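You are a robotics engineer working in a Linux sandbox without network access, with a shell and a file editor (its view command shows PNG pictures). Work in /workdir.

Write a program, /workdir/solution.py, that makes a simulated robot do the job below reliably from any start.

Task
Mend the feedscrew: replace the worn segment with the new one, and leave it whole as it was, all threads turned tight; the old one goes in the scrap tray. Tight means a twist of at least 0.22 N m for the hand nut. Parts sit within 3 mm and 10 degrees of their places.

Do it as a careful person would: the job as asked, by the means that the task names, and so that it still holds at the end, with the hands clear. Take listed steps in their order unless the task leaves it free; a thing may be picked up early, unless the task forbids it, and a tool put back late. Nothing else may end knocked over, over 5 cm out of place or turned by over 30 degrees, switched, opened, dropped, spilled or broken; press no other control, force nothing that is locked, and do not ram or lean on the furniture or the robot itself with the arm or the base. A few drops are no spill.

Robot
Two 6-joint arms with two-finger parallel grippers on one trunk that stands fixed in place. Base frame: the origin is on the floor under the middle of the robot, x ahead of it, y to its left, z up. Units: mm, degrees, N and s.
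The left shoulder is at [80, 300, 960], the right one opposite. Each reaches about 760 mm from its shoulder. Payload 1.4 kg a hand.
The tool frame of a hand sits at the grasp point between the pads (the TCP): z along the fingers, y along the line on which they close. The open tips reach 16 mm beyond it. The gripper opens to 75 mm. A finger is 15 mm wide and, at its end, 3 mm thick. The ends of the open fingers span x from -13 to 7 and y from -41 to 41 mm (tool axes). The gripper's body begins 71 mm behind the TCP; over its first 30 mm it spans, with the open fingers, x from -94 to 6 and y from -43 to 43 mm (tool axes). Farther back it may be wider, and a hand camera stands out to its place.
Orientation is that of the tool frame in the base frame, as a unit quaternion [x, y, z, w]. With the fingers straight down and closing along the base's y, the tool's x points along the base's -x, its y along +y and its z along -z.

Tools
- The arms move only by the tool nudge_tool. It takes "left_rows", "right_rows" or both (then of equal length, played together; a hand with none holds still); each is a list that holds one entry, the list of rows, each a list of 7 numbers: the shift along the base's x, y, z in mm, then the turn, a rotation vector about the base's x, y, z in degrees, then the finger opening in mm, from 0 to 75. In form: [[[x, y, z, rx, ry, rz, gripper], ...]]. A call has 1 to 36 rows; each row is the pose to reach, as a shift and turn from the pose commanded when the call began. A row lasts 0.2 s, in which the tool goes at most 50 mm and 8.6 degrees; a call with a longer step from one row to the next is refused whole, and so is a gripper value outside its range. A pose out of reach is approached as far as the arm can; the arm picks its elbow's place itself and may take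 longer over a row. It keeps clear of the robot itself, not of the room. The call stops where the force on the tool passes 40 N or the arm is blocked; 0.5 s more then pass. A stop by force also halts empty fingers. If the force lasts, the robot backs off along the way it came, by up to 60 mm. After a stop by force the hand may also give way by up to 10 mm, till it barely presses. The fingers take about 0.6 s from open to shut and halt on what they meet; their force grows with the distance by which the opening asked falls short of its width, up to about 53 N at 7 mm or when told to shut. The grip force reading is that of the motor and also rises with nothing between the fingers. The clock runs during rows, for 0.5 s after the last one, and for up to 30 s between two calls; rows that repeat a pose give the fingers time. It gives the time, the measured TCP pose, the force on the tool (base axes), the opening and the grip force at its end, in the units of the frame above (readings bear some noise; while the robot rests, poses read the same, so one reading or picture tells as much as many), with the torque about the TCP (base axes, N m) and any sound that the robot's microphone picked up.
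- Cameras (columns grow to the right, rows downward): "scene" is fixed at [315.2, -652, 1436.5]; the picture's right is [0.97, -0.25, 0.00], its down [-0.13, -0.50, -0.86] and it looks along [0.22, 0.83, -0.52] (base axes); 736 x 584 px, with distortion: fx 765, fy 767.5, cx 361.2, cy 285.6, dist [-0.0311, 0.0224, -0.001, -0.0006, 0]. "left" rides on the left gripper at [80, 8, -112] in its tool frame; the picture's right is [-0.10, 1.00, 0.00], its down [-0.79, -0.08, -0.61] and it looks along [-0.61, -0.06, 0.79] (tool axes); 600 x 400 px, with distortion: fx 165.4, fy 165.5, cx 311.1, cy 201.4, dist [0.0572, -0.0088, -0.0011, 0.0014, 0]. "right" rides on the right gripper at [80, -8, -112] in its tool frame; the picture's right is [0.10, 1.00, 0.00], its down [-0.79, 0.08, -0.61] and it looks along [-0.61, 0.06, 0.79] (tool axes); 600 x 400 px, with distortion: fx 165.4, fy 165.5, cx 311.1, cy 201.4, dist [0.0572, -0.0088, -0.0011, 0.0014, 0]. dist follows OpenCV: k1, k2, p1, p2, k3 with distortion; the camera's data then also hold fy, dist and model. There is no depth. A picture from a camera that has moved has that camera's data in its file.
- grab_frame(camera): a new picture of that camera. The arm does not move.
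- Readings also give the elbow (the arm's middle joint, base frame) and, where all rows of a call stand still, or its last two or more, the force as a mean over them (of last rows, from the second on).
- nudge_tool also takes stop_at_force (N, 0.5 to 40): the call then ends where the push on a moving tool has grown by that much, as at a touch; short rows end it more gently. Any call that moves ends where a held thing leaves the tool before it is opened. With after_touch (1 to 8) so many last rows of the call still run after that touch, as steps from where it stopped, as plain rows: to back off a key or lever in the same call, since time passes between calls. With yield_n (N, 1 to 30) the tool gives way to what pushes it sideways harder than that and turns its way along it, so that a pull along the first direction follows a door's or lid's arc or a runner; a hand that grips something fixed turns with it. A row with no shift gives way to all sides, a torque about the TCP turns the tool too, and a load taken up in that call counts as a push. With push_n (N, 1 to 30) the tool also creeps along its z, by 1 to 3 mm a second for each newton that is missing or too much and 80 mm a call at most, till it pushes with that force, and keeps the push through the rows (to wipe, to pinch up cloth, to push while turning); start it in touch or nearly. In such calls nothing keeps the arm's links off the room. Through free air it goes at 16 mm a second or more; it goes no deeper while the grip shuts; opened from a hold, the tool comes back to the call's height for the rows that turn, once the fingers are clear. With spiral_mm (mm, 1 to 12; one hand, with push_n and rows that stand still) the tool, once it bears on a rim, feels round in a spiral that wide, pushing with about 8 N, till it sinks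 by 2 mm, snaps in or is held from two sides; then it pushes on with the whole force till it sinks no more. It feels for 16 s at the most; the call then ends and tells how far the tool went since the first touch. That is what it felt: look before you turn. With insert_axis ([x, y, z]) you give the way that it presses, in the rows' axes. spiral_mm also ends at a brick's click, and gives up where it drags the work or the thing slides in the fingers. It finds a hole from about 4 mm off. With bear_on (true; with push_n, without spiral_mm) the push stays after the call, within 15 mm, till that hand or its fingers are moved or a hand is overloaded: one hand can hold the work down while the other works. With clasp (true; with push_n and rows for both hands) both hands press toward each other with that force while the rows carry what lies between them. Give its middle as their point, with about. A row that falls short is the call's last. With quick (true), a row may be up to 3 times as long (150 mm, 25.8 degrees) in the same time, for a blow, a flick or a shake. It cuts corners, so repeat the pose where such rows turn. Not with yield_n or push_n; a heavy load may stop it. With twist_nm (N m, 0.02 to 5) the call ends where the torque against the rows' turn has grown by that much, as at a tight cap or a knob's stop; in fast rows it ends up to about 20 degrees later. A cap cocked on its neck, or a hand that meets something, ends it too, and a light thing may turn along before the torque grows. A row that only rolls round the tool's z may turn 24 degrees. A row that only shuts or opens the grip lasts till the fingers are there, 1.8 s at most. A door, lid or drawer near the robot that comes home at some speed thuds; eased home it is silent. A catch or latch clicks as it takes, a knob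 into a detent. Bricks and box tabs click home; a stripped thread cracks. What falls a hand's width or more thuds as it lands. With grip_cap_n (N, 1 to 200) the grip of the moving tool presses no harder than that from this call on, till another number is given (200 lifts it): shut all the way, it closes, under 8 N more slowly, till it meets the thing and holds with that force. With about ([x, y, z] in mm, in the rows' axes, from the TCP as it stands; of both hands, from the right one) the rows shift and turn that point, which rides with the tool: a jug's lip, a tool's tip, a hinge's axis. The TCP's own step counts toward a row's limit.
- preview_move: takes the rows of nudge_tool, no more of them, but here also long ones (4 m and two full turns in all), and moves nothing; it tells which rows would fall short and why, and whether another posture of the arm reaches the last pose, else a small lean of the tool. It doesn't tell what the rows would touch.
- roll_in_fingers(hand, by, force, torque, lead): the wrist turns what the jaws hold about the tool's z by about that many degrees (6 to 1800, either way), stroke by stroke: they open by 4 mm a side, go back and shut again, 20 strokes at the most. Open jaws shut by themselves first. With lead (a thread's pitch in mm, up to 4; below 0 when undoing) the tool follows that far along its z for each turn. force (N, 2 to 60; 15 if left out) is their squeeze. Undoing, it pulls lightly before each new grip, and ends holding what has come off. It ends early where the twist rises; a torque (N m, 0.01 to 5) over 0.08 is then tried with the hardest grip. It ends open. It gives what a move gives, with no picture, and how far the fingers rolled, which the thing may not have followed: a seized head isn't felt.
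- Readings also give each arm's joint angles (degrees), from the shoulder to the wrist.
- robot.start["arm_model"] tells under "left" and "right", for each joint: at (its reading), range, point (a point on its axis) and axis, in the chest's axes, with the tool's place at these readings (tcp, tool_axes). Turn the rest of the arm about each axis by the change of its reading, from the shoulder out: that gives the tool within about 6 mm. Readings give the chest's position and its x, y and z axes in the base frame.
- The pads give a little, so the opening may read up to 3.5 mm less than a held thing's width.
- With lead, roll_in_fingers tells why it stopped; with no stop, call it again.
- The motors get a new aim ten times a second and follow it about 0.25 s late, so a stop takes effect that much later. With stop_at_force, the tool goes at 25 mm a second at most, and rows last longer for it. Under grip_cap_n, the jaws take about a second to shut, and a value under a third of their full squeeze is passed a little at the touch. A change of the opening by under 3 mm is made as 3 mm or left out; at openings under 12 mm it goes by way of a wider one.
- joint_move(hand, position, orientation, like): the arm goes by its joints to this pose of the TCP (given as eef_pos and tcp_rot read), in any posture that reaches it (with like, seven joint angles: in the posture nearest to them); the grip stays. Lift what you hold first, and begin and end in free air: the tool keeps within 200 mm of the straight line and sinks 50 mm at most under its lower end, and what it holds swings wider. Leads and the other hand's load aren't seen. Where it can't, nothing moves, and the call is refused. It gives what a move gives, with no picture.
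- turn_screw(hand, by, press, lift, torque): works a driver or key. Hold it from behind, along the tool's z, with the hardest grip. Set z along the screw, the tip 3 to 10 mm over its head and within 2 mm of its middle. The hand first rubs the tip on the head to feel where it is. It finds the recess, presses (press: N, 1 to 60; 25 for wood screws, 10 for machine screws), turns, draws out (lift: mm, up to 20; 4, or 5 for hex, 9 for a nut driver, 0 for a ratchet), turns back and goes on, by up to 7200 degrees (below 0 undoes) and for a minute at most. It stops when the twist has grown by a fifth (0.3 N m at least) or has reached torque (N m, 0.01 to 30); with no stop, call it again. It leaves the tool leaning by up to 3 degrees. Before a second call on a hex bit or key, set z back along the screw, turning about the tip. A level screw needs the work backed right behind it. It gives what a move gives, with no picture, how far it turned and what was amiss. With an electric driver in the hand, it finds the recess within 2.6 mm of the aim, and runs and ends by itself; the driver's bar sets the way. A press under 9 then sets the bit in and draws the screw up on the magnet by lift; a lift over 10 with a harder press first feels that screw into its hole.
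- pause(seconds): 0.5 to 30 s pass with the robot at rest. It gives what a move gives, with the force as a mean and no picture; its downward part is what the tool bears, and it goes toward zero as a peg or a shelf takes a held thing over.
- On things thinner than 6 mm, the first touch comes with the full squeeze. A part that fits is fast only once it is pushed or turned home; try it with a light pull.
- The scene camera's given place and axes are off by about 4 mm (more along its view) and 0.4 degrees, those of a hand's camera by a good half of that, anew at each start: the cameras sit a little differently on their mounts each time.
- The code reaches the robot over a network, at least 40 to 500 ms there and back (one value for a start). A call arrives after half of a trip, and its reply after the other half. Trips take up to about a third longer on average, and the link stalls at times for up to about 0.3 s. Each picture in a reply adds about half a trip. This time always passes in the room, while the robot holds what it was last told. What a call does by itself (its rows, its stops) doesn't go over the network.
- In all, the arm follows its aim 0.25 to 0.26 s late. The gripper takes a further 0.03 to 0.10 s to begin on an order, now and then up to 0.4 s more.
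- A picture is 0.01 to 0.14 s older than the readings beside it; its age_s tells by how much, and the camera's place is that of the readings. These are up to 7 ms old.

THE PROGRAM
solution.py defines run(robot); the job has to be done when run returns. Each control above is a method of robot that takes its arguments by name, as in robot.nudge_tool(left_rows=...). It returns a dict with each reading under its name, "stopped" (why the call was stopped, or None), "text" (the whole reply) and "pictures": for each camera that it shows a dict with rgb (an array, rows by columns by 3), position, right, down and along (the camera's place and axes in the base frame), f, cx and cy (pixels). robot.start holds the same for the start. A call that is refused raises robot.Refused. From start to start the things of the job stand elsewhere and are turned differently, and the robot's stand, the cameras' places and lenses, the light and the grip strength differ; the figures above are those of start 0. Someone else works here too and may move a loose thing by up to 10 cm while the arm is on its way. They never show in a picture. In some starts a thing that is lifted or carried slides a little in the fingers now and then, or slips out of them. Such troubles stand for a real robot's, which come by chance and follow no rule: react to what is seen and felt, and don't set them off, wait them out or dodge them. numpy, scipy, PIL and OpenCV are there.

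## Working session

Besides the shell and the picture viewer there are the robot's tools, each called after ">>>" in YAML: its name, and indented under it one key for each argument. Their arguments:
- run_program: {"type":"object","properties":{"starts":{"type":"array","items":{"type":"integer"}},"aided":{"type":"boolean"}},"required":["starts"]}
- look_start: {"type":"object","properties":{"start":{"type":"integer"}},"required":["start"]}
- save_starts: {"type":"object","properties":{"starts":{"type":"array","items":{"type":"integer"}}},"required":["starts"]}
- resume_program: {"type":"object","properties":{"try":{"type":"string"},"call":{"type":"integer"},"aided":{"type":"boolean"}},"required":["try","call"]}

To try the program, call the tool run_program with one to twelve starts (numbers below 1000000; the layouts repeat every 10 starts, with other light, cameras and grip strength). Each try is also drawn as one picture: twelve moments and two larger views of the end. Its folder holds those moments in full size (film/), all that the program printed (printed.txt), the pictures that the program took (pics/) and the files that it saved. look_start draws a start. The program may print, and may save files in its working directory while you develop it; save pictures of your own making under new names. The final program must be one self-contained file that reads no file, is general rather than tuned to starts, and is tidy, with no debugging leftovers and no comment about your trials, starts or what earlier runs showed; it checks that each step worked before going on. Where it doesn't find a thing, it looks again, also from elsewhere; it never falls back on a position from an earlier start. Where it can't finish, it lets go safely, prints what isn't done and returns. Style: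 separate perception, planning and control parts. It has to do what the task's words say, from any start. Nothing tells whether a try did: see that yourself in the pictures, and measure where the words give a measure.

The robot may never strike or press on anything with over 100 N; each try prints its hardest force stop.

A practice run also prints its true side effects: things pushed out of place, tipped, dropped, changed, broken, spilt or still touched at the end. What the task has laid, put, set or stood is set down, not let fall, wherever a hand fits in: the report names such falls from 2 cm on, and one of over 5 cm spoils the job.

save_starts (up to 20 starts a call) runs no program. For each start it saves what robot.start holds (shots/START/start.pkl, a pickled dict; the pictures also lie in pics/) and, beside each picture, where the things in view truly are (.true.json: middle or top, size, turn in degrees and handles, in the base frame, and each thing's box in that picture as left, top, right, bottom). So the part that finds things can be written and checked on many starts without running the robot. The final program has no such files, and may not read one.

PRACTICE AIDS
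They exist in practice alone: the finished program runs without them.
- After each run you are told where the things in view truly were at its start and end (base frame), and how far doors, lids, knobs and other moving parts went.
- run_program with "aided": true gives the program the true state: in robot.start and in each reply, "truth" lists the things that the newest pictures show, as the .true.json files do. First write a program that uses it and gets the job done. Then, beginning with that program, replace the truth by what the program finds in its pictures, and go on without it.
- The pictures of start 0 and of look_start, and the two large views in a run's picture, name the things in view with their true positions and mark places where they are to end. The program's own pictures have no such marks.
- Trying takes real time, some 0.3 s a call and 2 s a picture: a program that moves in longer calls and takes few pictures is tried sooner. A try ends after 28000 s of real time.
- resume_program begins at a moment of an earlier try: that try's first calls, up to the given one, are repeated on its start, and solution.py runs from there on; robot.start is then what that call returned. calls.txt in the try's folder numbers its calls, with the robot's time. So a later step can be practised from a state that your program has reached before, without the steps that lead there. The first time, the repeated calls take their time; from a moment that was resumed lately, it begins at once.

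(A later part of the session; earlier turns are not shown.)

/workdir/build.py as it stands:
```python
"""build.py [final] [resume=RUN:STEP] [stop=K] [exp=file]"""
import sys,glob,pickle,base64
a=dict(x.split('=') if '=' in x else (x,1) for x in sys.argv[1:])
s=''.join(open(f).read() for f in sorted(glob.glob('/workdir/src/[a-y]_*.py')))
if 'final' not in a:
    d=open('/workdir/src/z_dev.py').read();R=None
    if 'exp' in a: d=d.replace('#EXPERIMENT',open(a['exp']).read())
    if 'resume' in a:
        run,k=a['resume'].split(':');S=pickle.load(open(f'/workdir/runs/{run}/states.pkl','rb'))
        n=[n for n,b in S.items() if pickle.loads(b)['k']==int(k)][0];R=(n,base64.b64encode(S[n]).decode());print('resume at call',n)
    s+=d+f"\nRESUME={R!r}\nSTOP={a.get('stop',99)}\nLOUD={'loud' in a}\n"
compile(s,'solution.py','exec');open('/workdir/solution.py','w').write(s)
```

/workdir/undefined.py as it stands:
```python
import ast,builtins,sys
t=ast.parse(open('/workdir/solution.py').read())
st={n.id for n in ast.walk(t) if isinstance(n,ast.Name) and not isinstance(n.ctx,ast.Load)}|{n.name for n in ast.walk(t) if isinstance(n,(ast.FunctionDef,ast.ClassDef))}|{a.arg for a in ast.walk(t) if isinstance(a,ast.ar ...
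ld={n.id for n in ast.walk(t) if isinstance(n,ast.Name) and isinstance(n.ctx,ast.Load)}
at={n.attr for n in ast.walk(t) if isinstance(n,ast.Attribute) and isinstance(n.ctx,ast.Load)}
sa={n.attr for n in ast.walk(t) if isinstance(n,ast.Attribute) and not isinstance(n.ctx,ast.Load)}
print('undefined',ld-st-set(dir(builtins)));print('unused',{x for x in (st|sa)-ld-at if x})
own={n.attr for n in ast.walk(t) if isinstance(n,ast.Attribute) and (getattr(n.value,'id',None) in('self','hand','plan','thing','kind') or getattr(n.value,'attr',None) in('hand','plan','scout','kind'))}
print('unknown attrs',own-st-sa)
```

```bash
cd /workdir && cat src/a_base.py src/e_plan.py src/f_arm.py
```

```text
"""Replace the worn segment of a feedscrew that stands on its mandrel.

The left arm does the job with its fingers tilted outward. It first calibrates itself on
the mandrel, then unscrews the hand nut, lays the parts above the worn segment on the
table, puts the worn one in the scrap tray, stacks everything again and tightens the nut.
If the tray is beyond its reach, the right arm takes the worn segment there at the end.

Units are mm, degrees, N and s. A pose is a 4 x 4 matrix in the base frame. A part's own
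frame sits in the middle of its underside, with x toward its white dot.
"""
import copy
import itertools
from dataclasses import dataclass

import cv2
import numpy as np
from scipy.ndimage import gaussian_filter1d, map_coordinates
from scipy.spatial.transform import Rotation

# ======================================================================================
# Dimensions and geometry
# ======================================================================================

TABLE = 740.0                 # height of the bench
FARTHEST = 710.0              # no arm reaches a thing that stands farther ahead
PLATE_HALF, PLATE_TOP = 65.0, 16.8
STACK_FOOT, SHOULDER, STUD_TOP = 28.0, 155.0, 172.0     # over the mandrel's underside
SEGMENTS, SEGMENT_HEIGHT = 4, 28.3
COLLAR_HEIGHT = 16.0
COLLAR_SEAT = STACK_FOOT + SEGMENTS * SEGMENT_HEIGHT
NUT_SEAT = COLLAR_SEAT + COLLAR_HEIGHT
NUT_LOOSE, NUT_PITCH = NUT_SEAT + 8.0, 1.25     # the nut's height at the start of its thread
DOT_RADIUS = 13.0
TRAY_HALF, TRAY_FLOOR, TRAY_RIM = (60.0, 50.0), 4.0, 26.5
OPEN = 75.0
UP = np.array([0.0, 0.0, 1.0])


class Trouble(Exception):
    """A step could not be done."""


def turn(vector):
    """Rotation matrix of a rotation vector in degrees."""
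    return cv2.Rodrigues(np.radians(np.asarray(vector, float)))[0]


def turn_vector(matrix):
    return np.degrees(Rotation.from_matrix(matrix[:3, :3]).as_rotvec())


def frame(position=(0, 0, 0), rotation=None):
    pose = np.eye(4)
    pose[:3, 3] = position
    if rotation is not None:
        pose[:3, :3] = rotation
    return pose


def upright(x, y, z, yaw=0.0):
    return frame((x, y, z), turn((0, 0, yaw)))


def nudge(six):
    """Pose of a shift (first three numbers) and a turn (last three)."""
    return frame(six[:3], turn(six[3:]))


def inverse(pose):
    return frame(-pose[:3, :3].T @ pose[:3, 3], pose[:3, :3].T)


def carry(pose, points):
    return np.asarray(points, float) @ pose[:3, :3].T + pose[:3, 3]


def raised(pose, height):
    return frame(height * UP) @ pose


def between(first, second, share):
    swing = turn_vector(second[:3, :3] @ first[:3, :3].T)
    return frame(first[:3, 3] + share * (second[:3, 3] - first[:3, 3]),
                 turn(share * swing) @ first[:3, :3])


def unit(vectors):
    return vectors / np.maximum(np.linalg.norm(vectors, axis=-1, keepdims=True), 1e-9)


def heading(azimuth):
    return np.array([np.cos(np.radians(azimuth)), np.sin(np.radians(azimuth)), 0.0])


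def bearing(vector):
    return np.degrees(np.arctan2(vector[1], vector[0]))


def wrap(angle):
    return (angle + 180.0) % 360.0 - 180.0


def yaw_of(pose):
    return bearing(pose[:3, 0])


def apart(first, second):
    """Distance of two poses along the table."""
    return np.linalg.norm(first[:2, 3] - second[:2, 3])


def hand_pose(position, azimuth, tilt):
    """Tool pose with the fingers tilted from straight down toward an azimuth."""
    return frame(position, turn((0, 0, azimuth)) @ turn((0, -tilt, 0)) @ np.diag([-1.0, 1, -1]))


def azimuth_of(tool):
    return bearing(tool[:3, 1]) - 90.0


def solve(residuals, spread, guess=None, noise=1.0, outlier=np.inf, steps=4):
    """Robust least squares with a zero-mean prior; gives the optimum and its information."""
    spread = np.asarray(spread, float)
    x = np.zeros(len(spread)) if guess is None else np.array(guess, float)
    for _ in range(steps):
        r = residuals(x)
        slope = np.array([residuals(x + step) - r for step in 0.01 * np.eye(len(x))]).T / 0.01
        weight = 1 / (1 + (r / outlier) ** 2) / noise ** 2
        information = slope.T @ (weight[:, None] * slope) + np.diag(spread ** -2.0)
        x -= np.linalg.solve(information, slope.T @ (weight * r) + x / spread ** 2)
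    return x, information


class Kinematics:
    """The arm as its motors read it."""

    JOINTS = [0, 1, 3, 4, 5, 6]
    LEAST_ELBOW = 22.0      # a straighter arm misreads the force on its tool

    def __init__(self, start, hand):
        model = start["arm_model"][hand]
        self.hand, self.side = hand, 1 if hand == "left" else -1
        chest = frame(start["chest position"], np.array(start["chest axes"]).T)
        self.home = np.array(model["at"])[self.JOINTS]
        self.limits = np.array(model["range"], float)[self.JOINTS]
        self.limits[2, 0] = max(self.limits[2, 0], self.LEAST_ELBOW)
        self.points = carry(chest, np.array(model["point"])[self.JOINTS])
        self.axes = unit(np.array(model["axis"])[self.JOINTS] @ chest[:3, :3].T)
        tool_axes = chest[:3, :3] @ np.array(model["tool_axes"]).T
        self.tool = frame(carry(chest, model["tcp"]), Rotation.from_matrix(tool_axes).as_matrix())

    def chain(self, joints):
        """Tool pose, and a point on each joint's axis with its direction."""
        rotation, shift, points, axes = np.eye(3), np.zeros(3), [], []
        for point, axis, angle in zip(self.points, self.axes, joints - self.home):
            points.append(rotation @ point + shift)
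            axes.append(rotation @ axis)
            rotation = rotation @ turn(axis * angle)
            shift = points[-1] - rotation @ point
        return frame(shift, rotation) @ self.tool, np.array(points), np.array(axes)

    def pose(self, joints):
        return self.chain(joints)[0]

    def joints(self, goal, seed):
        """Joint angles for a tool pose, regardless of their limits; None if out of reach."""
        joints = np.array(seed, float)
        for _ in range(30):
            tool, points, axes = self.chain(joints)
            swing = cv2.Rodrigues(goal[:3, :3] @ tool[:3, :3].T)[0].ravel()
            error = np.r_[goal[:3, 3] - tool[:3, 3], 200 * swing]
            if error @ error < 1e-3:
                return joints
            slope = np.vstack([np.cross(axes, tool[:3, 3] - points).T, 200 * axes.T])
            step = np.degrees(np.linalg.solve(slope.T @ slope + 9 * np.eye(6), slope.T @ error))
            joints += step * min(1.0, 25 / np.abs(step).max())
            joints[2] = max(joints[2], 0.5 * self.LEAST_ELBOW)
        return None

    def room(self, joints):
        """How far the joints are from their nearest limit."""
        return min((joints - self.limits[:, 0]).min(), (self.limits[:, 1] - joints).min())

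    def read(self, reply):
        """Joint angles of a reply, refined by its finer reading of the tool pose."""
        rough = np.array(reply[self.hand + "_joint angles"])[self.JOINTS]
        rotation = Rotation.from_quat(reply[self.hand + "_tcp_rot"]).as_matrix()
        fine = self.joints(frame(reply[self.hand + "_eef_pos"], rotation), rough)
        return rough if fine is None else fine


class HandModel:
    """Where the tool and its camera truly are, given the joint readings."""

    LEFT_MOUNT = frame((79.6, 8.2, -111.5), turn((-28.46, -31.34, 91.75)))
    SAG_ARMS = np.array([np.inf, 400, 400, 100, 100, np.inf])
    USUAL_SAG = np.array([0, 0.25, 0.6, 0.6, 0.5, 0])

    def __init__(self, kinematics):
        self.kinematics = kinematics
        self.offsets, self.sag = np.zeros(6), np.zeros(6)
        self.shift = np.zeros(3)
        side = kinematics.side
        self.mount = self.usual_mount = np.diag([1, side, 1, 1]) @ self.LEFT_MOUNT @ np.diag([side, 1, 1, 1])

    def bend(self, joints):
        """True joint angles less their readings: an offset and a sag under the hand's weight."""
        tool, points, axes = self.kinematics.chain(joints)
        moments = (np.cross(carry(tool, (0, 0, -150)) - points, -UP) * axes).sum(1)
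        return self.offsets + self.sag * moments / self.SAG_ARMS

    def tool(self, joints):
        return frame(self.shift) @ self.kinematics.pose(joints + self.bend(joints))

    def camera(self, joints):
        return self.tool(joints) @ self.mount

    def joints(self, tool, seed):
        """The readings at which the tool truly has this pose; None if out of reach."""
        true = self.kinematics.joints(frame(-self.shift) @ tool, seed)
        return None if true is None else true - self.bend(true - self.offsets)


# ======================================================================================
# Planning
# ======================================================================================

FINGER_CORNER = np.array([7.0, 0.0, 16.0])      # lowest point of the tilted fingers (tool frame)
USUAL_TILT = 35.0
HOVER = 65.0                                    # height over a grasp from which the table is viewed
ENTRY = STUD_TOP + 8.0                          # height at which a part passes over the stud
FLAT_END = SHOULDER - 8.0                       # height below which the shaft guides a part
RAISED_JOINTS = np.array([0.0, 0, 92, 80, 90, 0])
OVERVIEWS = {"left": [hand_pose((300, 400, 1030), 20, 22), hand_pose((330, 250, 1030), -10, 22),
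                      hand_pose((320, 110, 1030), -36, 22)],
             "right": [hand_pose((330, -250, 1030), 10, 22), hand_pose((320, -110, 1030), 36, 22)]}
# Views of the mandrel for the calibration: azimuth from outward, tilt, distance back, height.
CALIBRATION_VIEWS = [(0, 27, 80, 220), (-50, 30, 80, 205), (-30, 45, 90, 145), (0, 35, 85, 190),
                     (0, 35, 170, 130), (30, 45, 90, 145), (50, 30, 80, 205)]


@dataclass(eq=False)
class Thing:
    """A part of the job and what is known of it."""

    name: str
    kind: Kind
    pose: np.ndarray
    where: str              # "stack", "table", "hand", "tray" or "lost"
    seat: float = 0.0       # height of its place over the mandrel's underside
    level: float = 0.0      # the height that it has while on the stack

    def tilt(self):
        """Tilt of the fingers at which the gripper's body clears the stud with the part seated."""
        under_stud = max(STUD_TOP - self.seat - self.kind.corner_height, 77.0)
        return float(np.clip(np.degrees(np.arccos(77.0 / under_stud)), self.kind.least_tilt, 57.0))


def grasp_pose(kind, pose, azimuth, tilt):
    """Tool pose at which the pads cover the sides of an upright part."""
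    tool = hand_pose((0, 0, 0), azimuth, tilt)
    over_table = 2.5 if pose[2, 3] < TABLE + PLATE_TOP else 0.0
    height = max(kind.grip_height(azimuth - yaw_of(pose)), over_table)
    corner = pose[:3, 3] + height * UP - 0.5 * heading(azimuth)
    return frame(corner - tool[:3, :3] @ FINGER_CORNER) @ tool


def grip_of(kind, pose, azimuth, tilt):
    """A part's pose in the frame of the tool that grasps it so."""
    return inverse(grasp_pose(kind, pose, azimuth, tilt)) @ pose


def stand_off(mandrel, azimuth, tilt, back=85.0, height=None):
    """Tool pose from which the camera sees the plate and the stack."""
    height = 190 - 3.5 * (tilt - USUAL_TILT) if height is None else height
    return hand_pose(np.r_[mandrel[:2, 3], TABLE + height] - back * heading(azimuth), azimuth, tilt)


def tilt_of(tool):
    return np.degrees(np.arctan2(tool[:3, 2] @ heading(azimuth_of(tool)), -tool[2, 2]))


class Planner:
    """Chooses poses and ways that the arm reaches and that keep clear of the things."""

    MARGIN = 3.5            # degrees left to each joint's limit
    LEAST_ELBOW = 34.0
    CAMERA = np.array([90, 8, -125])
    TRUNK = [-40, 10], [126, 86]        # heights over the arm's base, and the camera's least distance ahead
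    # The gripper as balls in the tool's frame: x, y, z and radius.
    BODY = np.array([[x, y, -90, 22] for x in (-75, -45, -15) for y in (-25, 25)]
                    + [[-43, 0, -130, 42], [-43, 0, -180, 42], [*CAMERA, 17], [60, 5, -125, 10],
                       [30, 0, -125, 15]], float)
    FINGER = np.array([[3, 2, 12, 4], [-5, 4, -8, 11], [-12, 9, -35, 19], [2, 18, -62, 12]], float)

    def __init__(self, model):
        self.model, self.side = model, model.kinematics.side
        self.base = model.kinematics.points[0]
        self.overviews = OVERVIEWS[model.kinematics.hand]
        self.free_table = FreeTable()
        self.mandrel = None
        self.things = []

    def adopt(self, other):
        """Take over what the other arm knows of the bench."""
        self.free_table, self.mandrel, self.things = other.free_table, other.mandrel, other.things

    def outward(self, pose):
        """Azimuth from the arm's base to a pose."""
        return bearing(pose[:3, 3] - self.base)

    def reach(self, tool, seed=None):
        """Joint readings for a tool pose, or None if it is not well within reach."""
        if seed is None:
            seed = np.array([-self.side * self.outward(tool), 15, 110, 35, 90, 0])
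        joints = self.model.joints(tool, seed)
        if joints is None or self.model.kinematics.room(joints) < self.MARGIN or joints[2] < self.LEAST_ELBOW:
            return None
        ahead, _, above = carry(self.model.kinematics.pose(joints), self.CAMERA * [1, self.side, 1]) - self.base
        return joints if ahead > np.interp(above, *self.TRUNK) else None

    def posts(self, but=(), stack=True):
        """The things as upright cylinders: x, y, radius and top."""
        posts = [(*thing.pose[:2, 3], thing.kind.radius, TABLE + thing.kind.height)
                 for thing in self.things if thing.where == "table" and thing not in but]
        if self.mandrel is not None:
            tiles = [(x, y, 0) for x, y in itertools.product(PLATE_HALF * np.array([-3, -1, 1, 3]) / 4, repeat=2)]
            posts += [(x, y, 0.36 * PLATE_HALF, TABLE + PLATE_TOP) for x, y, _ in carry(self.mandrel, tiles)]
            if stack:
                posts.append((*self.mandrel[:2, 3], SEGMENT.radius + 1, TABLE + STUD_TOP + 18))
        return np.array(posts, float).reshape(-1, 4)

    def balls(self, joints, opening, load=None):
        """The forearm, the hand and its load as balls: x, y, z and radius."""
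        tool = self.model.tool(joints)
        axes = self.model.kinematics.chain(joints)[1]
        balls = [self.BODY * [1, self.side, 1, 1]]
        balls += [(self.FINGER + [0, opening / 2, 0, 0]) * [1, side, 1, 1] for side in (-1, 1)]
        if load is not None:
            kind, grip = load
            rim = [(kind.radius - 6) * heading(a) + 6 * UP for a in range(0, 360, 45)]
            balls.append(np.c_[carry(grip, rim), np.full(len(rim), 6.0)])
        balls = np.vstack(balls)
        arm = np.c_[[axes[4], axes[3], (axes[3] + axes[2]) / 2], [48, 48, 45]]
        return np.vstack([np.c_[carry(tool, balls[:, :3]), balls[:, 3]], arm])

    @staticmethod
    def gap(balls, posts):
        """Least distance between balls and cylinders."""
        aside = np.linalg.norm(balls[:, None, :2] - posts[:, :2], axis=2) - posts[:, 2]
< truncated lines 351-595 >
...ros(6)
        self.take(robot.start)
        self.commanded = self.kinematics.pose(self.joints)
        self.opening = min(self.width, OPEN)

    def take(self, reply):
        self.reply = reply
        self.joints = self.kinematics.read(reply)
        self.width, self.twist = reply[self.hand + "_width"], reply[self.hand + "_moment"][2]

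    @property
    def tool(self):
        return self.model.tool(self.joints)

    @property
    def camera(self):
        return self.model.camera(self.joints)

    def view(self):
        reply = self.robot.grab_frame(camera=self.hand)
        return View(reply["pictures"][self.hand], self.joints, self.width)

    def send(self, aims, **options):
        """Play commanded poses as rows; False if the robot cut them short."""
        fine = [self.commanded]
        for aim in aims:
            last = fine[-1]
            count = max(np.linalg.norm(aim[:3, 3] - last[:3, 3]) / self.ROW_MM,
                        np.linalg.norm(turn_vector(aim @ inverse(last))) / self.ROW_DEGREES)
            fine += [between(last, aim, share) for share in np.linspace(0, 1, int(count) + 2)[1:]]
        for first in range(1, len(fine), self.MOST_ROWS):
            part = fine[first:first + self.MOST_ROWS]
            rows = [[*map(float, aim[:3, 3] - self.commanded[:3, 3]),
                     *map(float, turn_vector(aim @ inverse(self.commanded))), float(self.opening)]
                    for aim in part]
            self.take(self.robot.nudge_tool(**{self.hand + "_rows": [rows]}, **options))
            self.commanded = part[-1]
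            if self.reply["stopped"]:
                self.commanded = self.kinematics.pose(self.joints)      # as the robot has it after a stop
                return False
        return True

    def guess_command(self):
        """Take the commanded pose to be the one that would have led to the present readings."""
        self.commanded = self.kinematics.pose(self.joints + self.bias + self.sense * self.slack)

    def deflection(self, joints, force):
        """How far the joints must be commanded ahead for the tool to press with a force."""
        tool, points, axes = self.kinematics.chain(joints)
        return np.degrees(np.cross(axes, tool[:3, 3] - points) @ force / 1000 / self.STIFFNESS)

    def follow(self, path, free=True, push=0.0, **options):
        """Follow joint readings. In free air, learn from where it ends; else press down by push."""
        before = farthest = self.joints
        aims = []
        for joints in path:
            step = joints - farthest
            self.sense = np.where(np.abs(step) > 0.06, np.sign(step), self.sense)
            farthest = np.where(step * self.sense > 0, joints, farthest)
            lead = self.bias + self.sense * self.slack + self.deflection(joints, -push * UP)
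            aims.append(self.kinematics.pose(joints + lead))
        done = self.send(aims + aims[-1:], **options)
        short = farthest - self.joints
        if done and free and np.abs(short).max() < 2.0:
            short *= np.abs(farthest - before) > 1.0
            self.bias += 0.15 * short
            self.slack = np.clip(self.slack + 0.1 * self.sense * short, 0.15, 1.2)
        return done

    def shake_to(self, joints):
        """Bring the joints to nearby readings by a fading shake that loosens their friction."""
        swing = self.slack * [1, 1, -1, 1, 1, 1]
        sizes = (1.6, -1.45, 1.3, -1.15, 1.0, -0.85, 0.7, -0.5, 0.0)
        self.sense = np.zeros(6)
        return self.send([self.kinematics.pose(joints + self.bias + size * swing) for size in sizes])

    def trace(self, tools, **options):
        """Follow true tool poses."""
        path = [self.joints]
        for tool in tools:
            joints = self.model.joints(tool, path[-1])
            if joints is None or self.kinematics.room(joints) < min(1.0, self.kinematics.room(self.joints)):
                raise Trouble("a pose is out of reach")
            path.append(joints)
        return self.follow(path[1:], **options)

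    def line(self, goal, speed=30.0, **options):
        """Go straight to a tool pose, at so many mm a row."""
        start = self.tool
        rows = max(np.linalg.norm(goal[:3, 3] - start[:3, 3]) / speed,
                   np.linalg.norm(turn_vector(goal @ inverse(start))) / 6.5)
        return self.trace([between(start, goal, share) for share in paced(rows)], **options)

    def off_by(self, goal):
        return np.linalg.norm(self.tool[:3, 3] - goal[:3, 3])

    def settle(self, goal, within=1.6, speed=30.0):
        """Go straight to a tool pose through free air and correct until it is there."""
        unhindered = self.off_by(goal) <= 5 or self.line(goal, speed)
        joints, lead = self.model.joints(goal, self.joints), np.zeros(6)
        for _ in range(4):
            if unhindered and within < self.off_by(goal) < 11:
                unhindered = self.shake_to(joints + lead)
                lead += np.clip(0.4 * (joints - self.joints), -0.3, 0.3)
        if not unhindered or self.off_by(goal) > 7:
            raise Trouble("the hand does not get to its place")

    def travel(self, waypoints):
        """Go through joint waypoints in free air."""
        path, last = [], self.joints
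        for joints in waypoints:
            poses = [self.kinematics.pose(j) for j in np.linspace(last, joints, 5)]
            rows = sum(max(np.linalg.norm(b[:3, 3] - a[:3, 3]) / 42,
                           np.linalg.norm(turn_vector(b @ inverse(a))) / 7.2) for a, b in zip(poses, poses[1:]))
            if rows > 0.01:
                path += [last + share * (joints - last) for share in paced(rows)]
            last = joints
        return self.follow(path) if path else True

    def fingers(self, opening, force=None):
        """Open or shut the fingers where the hand stands."""
        self.opening = opening
        self.send([self.commanded] * 2, **({} if force is None else {"grip_cap_n": force}))


class Hand(Arm):
    """An arm with its plan and the part that it holds."""

    TWISTS = (0, 0, 6, -6, 0, 12, -12, 0)       # tried one after the other where a part stalls
    HOPS = [np.zeros(3)] + [3.0 * heading(a) for a in (0, 180, 60, 240, 120, 300)]

    def __init__(self, robot, hand):
        super().__init__(robot, hand)
        self.plan = Planner(self.model)
        self.calibrated = False
        self.held = None
        self.grip = None        # the held part's pose in the tool's frame as it was gripped

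    @property
    def load(self):
        return None if self.held is None else (self.held.kind, self.grip)

    @property
    def roll(self):
        """Rotation vector by which the held part has rolled between the pads, in its own frame."""
        azimuth = azimuth_of(inverse(self.grip))
        return self.held.kind.roll(self.width, azimuth) * heading(azimuth)

    @property
    def rolled_grip(self):
        """The held part's pose in the tool's frame as it lies now."""
        middle = 0.5 * self.held.kind.height * UP
        return self.grip @ frame(middle, turn(self.roll)) @ frame(-middle)

    @property
    def holds_askew(self):
        return self.width < self.held.kind.width - self.held.kind.width_play

    @property
    def holds_loosely(self):
        return self.width < self.held.kind.width - 4

    @property
    def held_height(self):
        return (self.tool @ self.grip)[2, 3] - TABLE

    @property
    def held_middle(self):
        return carry(self.tool @ self.grip, 0.5 * self.held.kind.height * UP)

    @property
    def bears_on_stud(self):
        return self.held_height > STUD_TOP - 4.5

    def at_shaft(self):
        """Whether the fingers are round the shaft."""
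        return (self.plan.mandrel is not None and apart(self.tool, self.plan.mandrel) < 45
                and self.tool[2, 3] < TABLE + STUD_TOP + 40)

    def go(self, tool):
        """Take the hand through free air to a pose."""
        goal = self.plan.reach(tool)
        if goal is None:
            raise Trouble("a pose is out of reach")
        for _ in range(3):
            whole = self.travel(self.plan.route(self.joints, goal, self.width, self.load))
            self.check_grip()
            if self.off_by(tool) < 10:
                return
            if not whole:
                break
            self.guess_command()
        raise Trouble("the hand does not get to its place")

    def retire(self):
        """Take the hand up and to its own side."""
        self.go(self.model.tool(RAISED_JOINTS))

    def reach_round(self, tool):
        """From the stand-off, bring the open fingers round the stack."""
        self.line(frame(-40 * heading(azimuth_of(tool))) @ tool)
        self.settle(tool, speed=15)

    def back_off(self):
        self.line(frame(15 * UP - 70 * heading(azimuth_of(self.tool))) @ self.tool, speed=25)
        self.check_grip()

    def rise(self, height):
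        self.line(raised(self.tool, height))
        self.check_grip()

    def check_grip(self):
        if self.held is not None and self.width < 0.6 * self.held.kind.width:
            thing, self.held = self.held, None
            thing.where, thing.pose = "lost", upright(*self.tool[:2, 3], TABLE, yaw_of(self.tool @ self.grip))
            raise Trouble(f"the {thing.name} slipped out of the fingers")

    def shut_on(self, thing):
        """Shut the fingers on a part; False, with the fingers open, if they do not hold it."""
        kind = thing.kind
        self.fingers(0.0, FULL_GRIP)
        if not -9 < self.width - kind.width < 3:
            self.fingers(OPEN)
            return False
        self.grip = inverse(self.tool) @ thing.pose
        self.grip[1, 3] -= carry(self.grip, 0.5 * kind.height * UP)[1]
        self.held, thing.where = thing, "hand"
        return True

    def let_go(self, where):
        thing, pose = self.held, self.tool @ self.grip
        self.fingers(min(OPEN, thing.kind.width + (12 if where == "tray" else 22)))
        thing.pose, thing.level = upright(*pose[:2, 3], TABLE, yaw_of(pose)), pose[2, 3] - TABLE
        thing.where, self.held = where, None

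    def set_down(self, tool, where):
        """Lower the held part from above until it stands, let go and rise."""
        self.line(raised(tool, 6))
        self.check_grip()
        self.line(raised(tool, -1.5), speed=5, free=False)
        self.check_grip()
        self.let_go(where)
        self.rise(HOVER)

    def slide(self, goal):
        """Work the held part along the shaft to a height; whether it gets there.

        It wriggles with a light push and twists above the shaft's flat. Where it glides, it goes straight on.
        A part that is only loosely held is not taken past the end of the flat.
        """
        farthest, kind = self.held_height, self.held.kind
        sense = np.sign(goal - farthest)
        yaw = yaw_of(self.plan.mandrel if kind.keyed and sense < 0 else self.tool @ self.grip)
        ahead = -2.2 * sense * heading(azimuth_of(self.tool))       # a push downward draws the soft hand back

        def tool_at(height, aside=0.0, swing=(0, 0, 0)):
            pose = frame(drift) @ self.plan.on_shaft(height, yaw)
            middle = carry(pose, 0.5 * kind.height * UP)
            return frame(middle + aside, turn(swing)) @ frame(-middle) @ pose @ inverse(self.rolled_grip)

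        gain, stalls, drift = 0.0, 0, np.zeros(3)
        while stalls < len(self.TWISTS):
            height = self.held_height
            way_left, on_flat = sense * (goal - height), height < FLAT_END
            sunk_finger = kind.radius * np.radians(np.linalg.norm(self.roll))
            if way_left < (kind.seating + sunk_finger if stalls and sense < 0 else 0.0):
                return True
            if on_flat and stalls:      # the shaft stands where it holds the part
                drift = (self.held_middle - self.plan.on_shaft(height)[:3, 3]) * [1, 1, 0]
            if on_flat and gain >= 4.0 and way_left > 18:
                self.line(tool_at(height + sense * min(20, way_left - 9)), speed=10, free=False)
            else:
                radius, push = min(1.5 + 0.7 * stalls, 3.5), min(2.0 + 0.3 * stalls, 4.0)
                twist = UP * (self.TWISTS[stalls] if kind.keyed and not on_flat else 0)
                lean = 2.5 if on_flat and gain < 4.0 else 0.0
                circle = [tool_at(height + sense, ahead + radius * heading(a), lean * heading(90 - a) + twist)
                          for a in range(0, 361, 45)]
                self.trace(circle + [tool_at(height + sense, ahead, twist)], free=False, push=-sense * push)
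            self.check_grip()
            gain = sense * (self.held_height - farthest)
            farthest, stalls = (self.held_height, 0) if gain >= 2.0 else (farthest, stalls + 1)
            if self.holds_loosely and on_flat == (sense > 0) or sense < 0 and self.bears_on_stud and stalls > 2:
                break
        return False

    def pass_over_stud(self, tool):
        """Bring the held part from the side to a tool pose over the stud."""
        beside = frame(3 * UP - 55 * heading(azimuth_of(tool))) @ tool
        self.line(beside)
        self.line(tool)
        self.check_grip()
        if self.off_by(tool) > 12:
            self.line(beside)
            raise Trouble(f"the {self.held.name} does not pass over the stud")

    def thread_on(self, tool_at):
        """Lower the held part over the stud to its seat, given the tool pose for each height.

        Where it comes to bear on the stud's top, it is lifted and tried a little to one side.
        """
        grip = self.grip
        for hop in self.HOPS:
            self.grip = grip @ frame(hop)
            self.settle(tool_at(STUD_TOP + 3), within=1.3, speed=10)
            if self.slide(self.held.seat):
                return
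            if self.holds_askew or not self.bears_on_stud:
                break
            self.line(tool_at(ENTRY + 1))
            self.check_grip()
        self.grip = grip
        raise Trouble(f"the {self.held.name} does not go down the shaft")

    def lift_off(self):
        """Draw the held part up and off the shaft, wriggling it where it catches."""
        place, yaw, step = self.held_middle[:2], yaw_of(self.tool @ self.grip), 8
        height, top = self.held_height, self.plan.mandrel[2, 3] - TABLE + ENTRY + 3
        while height < top:
            if height < FLAT_END and self.holds_loosely:
                raise Trouble(f"the {self.held.name} has slid in the fingers")
            height, step = min(height + step, top), 22
            self.line(upright(*place, TABLE + height, yaw) @ inverse(self.rolled_grip), speed=12, free=False)
            self.check_grip()
            if height - self.held_height > 6:
                if not self.slide(height):
                    raise Trouble(f"the {self.held.name} sticks on the shaft")
                place = self.held_middle[:2]
        self.back_off()
```

```bash
cd /workdir && cat src/g_job.py
```

```text
class Scout:
    """Takes the hand's camera to where things show, and keeps the plan's picture of them."""

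    def __init__(self, hand):
        self.hand, self.plan = hand, hand.plan

    def view_from(self, tool):
        self.hand.go(tool)
        return self.hand.view()

    def hidden(self, view):
        """Pixels of a view in which the hand, its load or the feedscrew hides the table."""
        hand, model = self.hand, self.hand.model
        to_camera = inverse(model.camera(view.joints))
        mask = hand_mask(view, model.mount) | post_mask(view, to_camera @ self.plan.mandrel, 30, STUD_TOP + 12)
        if hand.held is not None:
            mask |= post_mask(view, inverse(model.mount) @ hand.grip, hand.held.kind.radius, hand.held.kind.height)
        return mask

    def find(self, view, kind, around, within, others=()):
        camera = self.hand.model.camera(view.joints)
        return find_standing(view, camera, self.hidden(view), kind, around, within, others)

    def sight(self, view, sightings):
        """Add a view of the mandrel to the calibration."""
        hand, plan = self.hand, self.plan
        sighting = refine_sighting(view, inverse(hand.camera) @ plan.mandrel) if sightings else None
        sighting = sighting or sight_mandrel(view, hand.camera)
        if sighting is not None:
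            sightings.append(sighting)
            plan.mandrel, misfits = calibrate(hand.model, sightings, hand.camera @ inverse(sighting.camera))
            if misfits.max() > 10:
                raise Trouble("the mandrel has been moved")

    def calibrate(self):
        """Find the mandrel and calibrate the hand on it; gives all views and those of the mandrel."""
        plan = self.plan

        def tour():
            yield from plan.overviews
            if plan.mandrel is not None:
                yield from plan.calibration_views()

        views, sightings = [], []
        for tool in tour():
            views.append(self.view_from(tool))
            self.sight(views[-1], sightings)
        if len(sightings) < 4:
            raise Trouble("the feedscrew was not found")
        self.hand.calibrated = True
        return views, sightings

    def survey(self):
        """Find the things of the job; gives them from the nut down, then the new segment and the tray."""
        plan, model = self.plan, self.hand.model
        views, sightings = self.calibrate()
        plan.free_table = FreeTable()
        for view in views:
            plan.free_table.add(view, model.camera(view.joints), model.mount, plan.mandrel[:3, 3])
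        worn = worn_index([s.view for s in sightings], [plan.mandrel @ s.camera for s in sightings], plan.mandrel)
        if worn is None:
            raise Trouble("no worn segment was seen on the mandrel")

        def stacked(name, kind, seat, level=None):
            return Thing(name, kind, plan.on_shaft(seat), "stack", seat, level or seat)

        def loose(name, kind, seat=0.0):
            """A thing on the table, at the first place on which two views agree."""
            found = []
            for pose in (self.find(view, kind, plan.mandrel, 400) for view in views):
                if pose is not None:
                    if any(apart(pose, earlier) < 20 for earlier in found):
                        return Thing(name, kind, pose, "table", seat)
                    found.append(pose)
            return Thing(name, kind, found[0] if found else plan.mandrel, "lost", seat)

        seats = STACK_FOOT + SEGMENT_HEIGHT * np.arange(SEGMENTS)
        return [stacked("hand nut", NUT, NUT_LOOSE, NUT_SEAT), stacked("end collar", COLLAR, COLLAR_SEAT),
                *(stacked(f"segment {k + 1}", SEGMENT, seats[k]) for k in range(SEGMENTS - 1, worn, -1)),
                stacked("worn segment", WORN, seats[worn]), loose("new segment", SEGMENT, seats[worn]),
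                loose("scrap tray", TRAY)]

    def look_at_mandrel(self, azimuth, tilt):
        """Measure the mandrel afresh from close by; gives the view."""
        hand, plan = self.hand, self.plan
        for _ in range(3):
            elsewhere = plan.viewpoints(plan.mandrel)
            for count, tool in enumerate(itertools.chain([stand_off(plan.mandrel, azimuth, tilt)], elsewhere)):
                view = self.view_from(tool)
                pose = find_mandrel(view, hand.camera, plan.mandrel)
                if pose is not None:
                    break
            else:
                raise Trouble("the mandrel was not found")
            moved, plan.mandrel = apart(pose, plan.mandrel), pose
            if moved < 12 and count == 0:
                return view
        raise Trouble("the mandrel does not show from close by")

    def look_on_shaft(self, thing):
        """The height at which a part shows on the shaft, from one side or another; else None."""
        plan = self.plan
        azimuth, tilt = plan.stack_grasp(thing)
        for swing in (0, -25, 25):
            if plan.clear([stand_off(plan.mandrel, azimuth + swing, tilt)], plan.posts()):
                view = self.look_at_mandrel(azimuth + swing, tilt)
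                lowest = NUT_SEAT if thing.kind is NUT else thing.seat
                height = height_on_shaft(view, self.hand.camera, thing.kind, plan.mandrel, lowest)
                if height is not None:
                    return height
        return None

    def standing(self):
        return [thing for thing in self.plan.things if thing.where == "table"]

    def look_for(self, thing, within=140, view=None):
        """Update a thing's pose on the table from where the hand is; False if it does not show."""
        others = [other.pose for other in self.standing() if other is not thing] + [self.plan.mandrel]
        pose = self.find(view or self.hand.view(), thing.kind, thing.pose, within, others)
        if pose is not None:
            thing.pose, thing.where = pose, "table"
        return pose is not None

    def search(self, thing):
        """Look for a thing on the table from several places."""
        for tool in self.plan.viewpoints(thing.pose):
            self.hand.go(tool)
            if self.look_for(thing, 450):
                return
        thing.where = "lost"
        raise Trouble(f"the {thing.name} was not found")

    def notice_newcomer(self, place):
        """Whether a thing has been moved to near a place; its pose is then updated."""
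        standing = self.standing()
        view, known = self.hand.view(), [thing.pose for thing in standing] + [self.plan.mandrel]
        for kind in {thing.kind for thing in standing}:
            pose = self.find(view, kind, place, kind.radius + 70, known)
            if pose is not None and apart(pose, self.plan.mandrel) > PLATE_HALF + kind.radius:
                min((t for t in standing if t.kind is kind), key=lambda t: apart(t.pose, pose)).pose = pose
                return True
        return False

    def tray_is_filled(self, tray):
        """Whether something lies in the tray, as seen from one side or another."""
        for tool in self.plan.viewpoints(tray.pose):
            view = self.view_from(tool)
            self.look_for(tray, view=view)
            if tray_holds_something(view, self.hand.camera, self.hidden(view), tray.pose):
                return True
        return False


class NutTurner:
    """Turns the hand nut by swinging the tilted hand round it, stroke by stroke."""

    RELEASED = 56.0                     # opening at which the fingers pass round the nut
    TIGHT_LAG, TIGHT_TWIST = 2.7, 0.42  # how far the soft arm trails, and what it reads, at a tight nut

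    def __init__(self, hand, scout, nut):
        self.hand, self.plan, self.nut = hand, hand.plan, nut
        azimuth, self.tilt = self.plan.stack_grasp(nut)
        hand.opening = OPEN
        scout.look_at_mandrel(azimuth, self.tilt)
        self.low, self.high = self.plan.stroke(self.tilt)
        self.rise = (self.high - self.low) / 360 * NUT_PITCH
        self.most_strokes = int(2 * (NUT_LOOSE - NUT_SEAT) / self.rise)
        self.azimuth = azimuth
        hand.reach_round(self.tool_at(azimuth))

    def tool_at(self, azimuth, rise=0.0):
        return grasp_pose(NUT, self.plan.on_shaft(self.nut.level + rise), azimuth, self.tilt)

    def swing(self, azimuth, speed=7.5, rise=0.0, **options):
        """Swing the hand round the nut's axis; gives the angle by which it falls short."""
        first, self.azimuth = self.azimuth, azimuth
        if not self.hand.trace([self.tool_at(first + share * (azimuth - first), share * rise)
                                for share in paced(abs(azimuth - first) / speed)], **options):
            self.azimuth = azimuth_of(self.hand.tool)
        self.nut.level = np.clip(self.nut.level + rise, NUT_SEAT, NUT_LOOSE)
        return np.sign(azimuth - first) * wrap(azimuth - azimuth_of(self.hand.tool))

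    def grip(self, azimuth, force):
        """Open, swing to an azimuth and take hold of the nut there."""
        self.hand.fingers(self.RELEASED)
        self.swing(azimuth)
        self.hand.settle(self.tool_at(azimuth), within=2.5)
        self.hand.fingers(0.0, force)
        if abs(self.hand.width - NUT.width) > 4:
            raise Trouble("the fingers missed the nut")

    def leave(self):
        self.hand.fingers(OPEN)
        self.swing((self.low + self.high) / 2)
        self.hand.back_off()

    def lifts(self):
        """Try with a light pull whether the nut is off its thread."""
        start = self.hand.tool
        self.hand.line(raised(start, 6), speed=4, free=False)
        lifted = self.hand.tool[2, 3] - start[2, 3]
        self.hand.line(start, speed=4, free=False)
        return lifted > 3.5

    def undo(self):
        """Turn the nut until it sits loose on the stud."""
        for stroke in range(self.most_strokes):
            self.grip(self.low, 25 if stroke else FULL_GRIP)
            self.swing(self.high, rise=self.rise, free=False)
            if self.nut.level >= NUT_LOOSE and self.lifts():
                return self.leave()
        raise Trouble("the nut does not come loose")

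    def run_down(self):
        """Turn the nut with a light grip until it bears."""
        for _ in range(self.most_strokes):
            self.grip(self.high, 20)
            if self.swing(self.low, rise=-self.rise, free=False, push=0.7, twist_nm=0.25) > 2.0:
                return
        raise Trouble("the nut does not bear")

    def pull_up(self):
        """Turn the nut on in small steps with the full grip; whether it gets tight."""
        self.grip(min((self.low + self.high) / 2 + 25, self.high), FULL_GRIP)
        while self.azimuth > max(self.low + 4, (self.low + self.high) / 2 - 30):
            lag = self.swing(self.azimuth - 4, speed=3, free=False)
            if lag > self.TIGHT_LAG and (self.hand.twist > self.TIGHT_TWIST or lag > 1.7 * self.TIGHT_LAG):
                self.swing(self.azimuth + lag, speed=3, free=False)
                return True
        return False

    def tighten(self):
        for _ in range(6):
            self.run_down()
            if self.pull_up():
                return self.leave()
        raise Trouble("the nut does not get tight")


# ======================================================================================
# The job
# ======================================================================================

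class Job:
    """The steps of the job. Each can be taken up again from wherever its part is."""

    ATTEMPTS = 6

    def __init__(self, robot):
        self.hand, self.idle = Hand(robot, "left"), Hand(robot, "right")
        self.troubles = (Trouble, robot.Refused)
        self.nut = self.above = self.worn = self.new = self.tray = None

    @property
    def plan(self):
        return self.hand.plan

    @property
    def scout(self):
        return Scout(self.hand)

    # ---- taking and leaving parts -----------------------------------------------------

    def pick_up(self, thing, choose_grasp):
        """Take a part from the table by the grasp that choose_grasp gives; False if it gives none."""
        hand = self.hand
        for _ in range(6):
            expected, grasp = thing.pose, choose_grasp()
            if grasp is None:
                return False
            hand.opening = OPEN
            hand.go(raised(grasp_pose(thing.kind, expected, *grasp), HOVER))
            if not self.scout.look_for(thing):
                self.scout.search(thing)
                continue
            turned = abs(wrap(yaw_of(thing.pose) - yaw_of(expected))) if thing.kind.keyed else 0
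            if apart(thing.pose, expected) > 15 or turned > 12:
                continue
            tool = grasp_pose(thing.kind, thing.pose, *grasp)
            hand.line(raised(tool, 22))
            hand.settle(tool, speed=12)
            holds = hand.shut_on(thing)
            hand.rise(HOVER)
            if holds:
                return True
        raise Trouble(f"the {thing.name} could not be gripped")

    def lay_down(self, choose_pose):
        """Set the held part on the table at the pose that choose_pose gives, if that is still free."""
        hand = self.hand
        for _ in range(3):
            pose = choose_pose()
            hand.go(raised(pose @ inverse(hand.grip), HOVER))
            if not self.scout.notice_newcomer(pose):
                return hand.set_down(pose @ inverse(hand.grip), "table")
        raise Trouble("no place on the table stays free")

    def park(self):
        """Lay the held part aside. What both hands reach is kept for the worn segment."""
        hand, plan, other, new = self.hand, self.plan, self.idle.plan, self.new
        grasp = plan.mounting_grasp(new, new.pose) if new.where == "table" else None
        keep_open = [] if grasp is None else [grasp_pose(SEGMENT, new.pose, *grasp)]
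        other.adopt(plan)

        def preferred(spot):
            return other.can_grasp(self.worn, spot, other.outward(spot), USUAL_TILT) == (hand.held is self.worn)

        self.lay_down(lambda: plan.parking(hand.held, hand.grip, keep_open, preferred))

    def lay_in_tray(self):
        """Set the held part down in the tray, or on the table if the tray is out of reach."""
        hand, plan, tray = self.hand, self.plan, self.tray
        confirmed = False
        for _ in range(5):
            expected, tool = tray.pose, plan.into_tray(hand.grip, tray)
            if tool is None:
                return self.park()
            if confirmed:
                hand.go(raised(tool, 40))
                return hand.set_down(tool, "tray")
            hand.go(plan.tray_view(tool, hand.load))
            if self.scout.look_for(tray):
                confirmed = apart(tray.pose, expected) < 30
            else:
                self.scout.search(tray)
        raise Trouble("the scrap tray does not stay in its place")

    def check_on_shaft(self, thing):
        """Look where on the shaft a part sits; it counts as lost if it does not show there."""
        self.hand.opening = OPEN
        height = self.scout.look_on_shaft(thing)
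        if height is None:
            thing.where, thing.pose = "lost", self.plan.mandrel
            raise Trouble(f"the {thing.name} does not show on the shaft")
        thing.level = thing.seat if abs(height - thing.seat) < 3 else height

    def take_off(self, thing):
        hand, plan = self.hand, self.plan
        self.check_on_shaft(thing)
        thing.pose = plan.on_shaft(thing.level)
        hand.reach_round(grasp_pose(thing.kind, thing.pose, *plan.stack_grasp(thing)))
        if not hand.shut_on(thing):
            raise Trouble(f"the {thing.name} could not be gripped")
        hand.lift_off()

    def put_on(self):
        """Thread the held part on the shaft and lower it to its seat."""
        hand, plan, thing = self.hand, self.plan, self.hand.held

        def tool_at(height):
            facing = plan.outward(plan.mandrel) - azimuth_of(inverse(hand.grip))
            return plan.on_shaft(height, None if thing.kind.keyed else facing) @ inverse(hand.rolled_grip)

        azimuth, tilt = azimuth_of(tool_at(ENTRY)), tilt_of(tool_at(ENTRY))
        self.scout.look_at_mandrel(azimuth, tilt)
        if hand.holds_askew:
            raise Trouble(f"the {thing.name} has slid in the fingers")
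        hand.pass_over_stud(tool_at(ENTRY + 3))
        hand.thread_on(tool_at)
        hand.let_go("stack")
        hand.back_off()

    # ---- the steps --------------------------------------------------------------------

    def survey(self):
        for hand in (self.idle, self.hand):
            hand.opening = OPEN
            if hand.tool[2, 3] < 1000 and self.plan.mandrel is None:
                hand.travel([RAISED_JOINTS])
        self.plan.things = self.scout.survey()
        self.nut, *self.above, self.worn, self.new, self.tray = self.plan.things

    def make_ready(self, thing):
        """Move and turn a part on the table until one grasp takes it onto the mandrel."""
        hand, plan = self.hand, self.plan
        for _ in range(5):
            if plan.mounting_grasp(thing, thing.pose) is not None:
                return
            if not self.pick_up(thing, lambda: plan.table_grasp(
                    thing, np.clip(-0.5 * plan.swing_to_mount(thing, thing.pose), -50, 50))):
                raise Trouble(f"the {thing.name} is out of reach")
            held_azimuth = azimuth_of(thing.pose @ inverse(hand.grip))
            self.lay_down(lambda: plan.staging(thing, hand.grip, held_azimuth))
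        raise Trouble(f"the {thing.name} could not be brought into position")

    def unscrew(self):
        NutTurner(self.hand, self.scout, self.nut).undo()

    def lay_aside(self, thing):
        if thing.where == "stack":
            self.take_off(thing)
            self.park()

    def remove_worn(self):
        if self.worn.where == "stack":
            self.take_off(self.worn)
            self.lay_in_tray()

    def hand_over(self, thing):
        """Leave a part on the table to the other hand, moving it first if that cannot take it."""
        self.idle.plan.adopt(self.plan)
        if self.idle.plan.scrapping_grasp(thing, self.tray) is None:
            if self.pick_up(thing, lambda: self.plan.table_grasp(thing)):
                self.park()
        self.hand.retire()
        self.hand, self.idle = self.idle, self.hand

    def scrap(self):
        """See that the worn segment lies in the tray; from the table, the hand that can takes it there."""
        worn, tray = self.worn, self.tray
        if worn.where == "table":
            if self.plan.scrapping_grasp(worn, tray) is None:
                self.hand_over(worn)
            if not self.hand.calibrated:
                self.scout.calibrate()
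            if self.pick_up(worn, lambda: self.plan.scrapping_grasp(worn, tray)):
                self.lay_in_tray()
        if worn.where != "tray":
            raise Trouble("the hand does not get the worn segment to the tray")
        if not self.scout.tray_is_filled(tray):
            worn.where = "lost"
            raise Trouble("the worn segment does not show in the tray")

    def mount(self, thing):
        """Put a part on the shaft and see that it sits at its height."""
        if thing.where == "stack" and abs(thing.level - thing.seat) >= 3:
            self.lay_aside(thing)
        if thing.where == "table":
            for _ in range(3):
                self.make_ready(thing)
                if self.pick_up(thing, lambda: self.plan.mounting_grasp(thing, thing.pose)):
                    break
            else:
                raise Trouble(f"the {thing.name} could not be brought into position")
            self.put_on()
        self.check_on_shaft(thing)
        if thing.level != thing.seat:
            raise Trouble(f"the {thing.name} does not sit in its place")

    def tighten(self):
        NutTurner(self.hand, self.scout, self.nut).tighten()
        self.check_on_shaft(self.nut)
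        if self.nut.level > NUT_SEAT + 2.5:
            self.unscrew()
            raise Trouble("the nut is tight before it has reached its seat")

    def steps(self):
        """What remains after the survey: each step's name, method and arguments."""
        aside = [self.nut, *self.above]
        return [("turn the new segment to face the hand", self.make_ready, self.new),
                ("undo the hand nut", self.unscrew),
                *((f"take off the {thing.name}", self.lay_aside, thing) for thing in aside),
                ("take off the worn segment", self.remove_worn),
                *((f"put on the {thing.name}", self.mount, thing) for thing in [self.new, *aside[::-1]]),
                ("tighten the hand nut", self.tighten),
                ("put the worn segment in the scrap tray", self.scrap)]

    # ---- when a step fails ------------------------------------------------------------

    def free_hand(self):
        """Leave a held part in a safe place and take the open hand into free air."""
        hand = self.hand
        hand.check_grip()
        if hand.held is not None and hand.at_shaft():
            try:
                hand.lift_off()
            except Trouble:
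                if hand.held is not None:
                    hand.slide(hand.held.seat)
                    hand.let_go("stack")
        if hand.held is not None:
            self.park()
        hand.fingers(OPEN)
        if hand.at_shaft():
            hand.back_off()
        elif hand.tool[2, 3] < TABLE + HOVER:
            hand.rise(HOVER)

    def find_again(self, thing):
        """Look for a lost thing: on the shaft if it can be there, in the tray and on the table."""
        covered = any(other.where == "stack" and other.seat >= thing.seat for other in self.plan.things)
        height = None if covered or thing is self.tray else self.scout.look_on_shaft(thing)
        if height is not None:
            thing.where, thing.level = "stack", height
        elif thing is self.worn and self.scout.tray_is_filled(self.tray):
            thing.where = "tray"
        else:
            self.scout.search(thing)

    def persist(self, step, *arguments):
        """Take a step; after a trouble, free the hand and take it again."""
        for attempt in range(self.ATTEMPTS):
            try:
                if attempt:
                    self.free_hand()
                for thing in self.plan.things:
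                    if thing.where == "lost":
                        self.find_again(thing)
                return step(*arguments)
            except self.troubles as trouble:
                print(f"Trouble: {trouble}.")
        raise Trouble("giving up")

    def withdraw(self):
        """Let go and take the hand clear of everything."""
        for _ in range(2):
            try:
                self.free_hand()
                return self.hand.retire()
            except self.troubles as trouble:
                print(f"Trouble: {trouble}.")

    def work(self):
        """Do the job; gives the names of the steps that are not done."""
        try:
            self.persist(self.survey)
        except Trouble:
            return ["the whole job"]
        steps = self.steps()
        for count, (_, *step) in enumerate(steps):
            try:
                self.persist(*step)
            except Trouble:
                return [name for name, *_ in steps[count:]]
        return []


def run(robot):
    job = Job(robot)
    undone = job.work()
    job.withdraw()
    print("Not done: " + "; ".join(undone) + "." if undone else "The feedscrew is mended.")
```

```bash
cd /workdir && python build.py final && python undefined.py; wc -l solution.py; awk 'length>118' solution.py | wc -l; grep -n "truth\|pickle\|open(\|debug\|TODO" solution.py; cp solution.py solution_v7.txt
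```

```text
undefined set()
unused {'run', '__len__', '__add__', '_'}
unknown attrs set()
2112 solution.py
0
```

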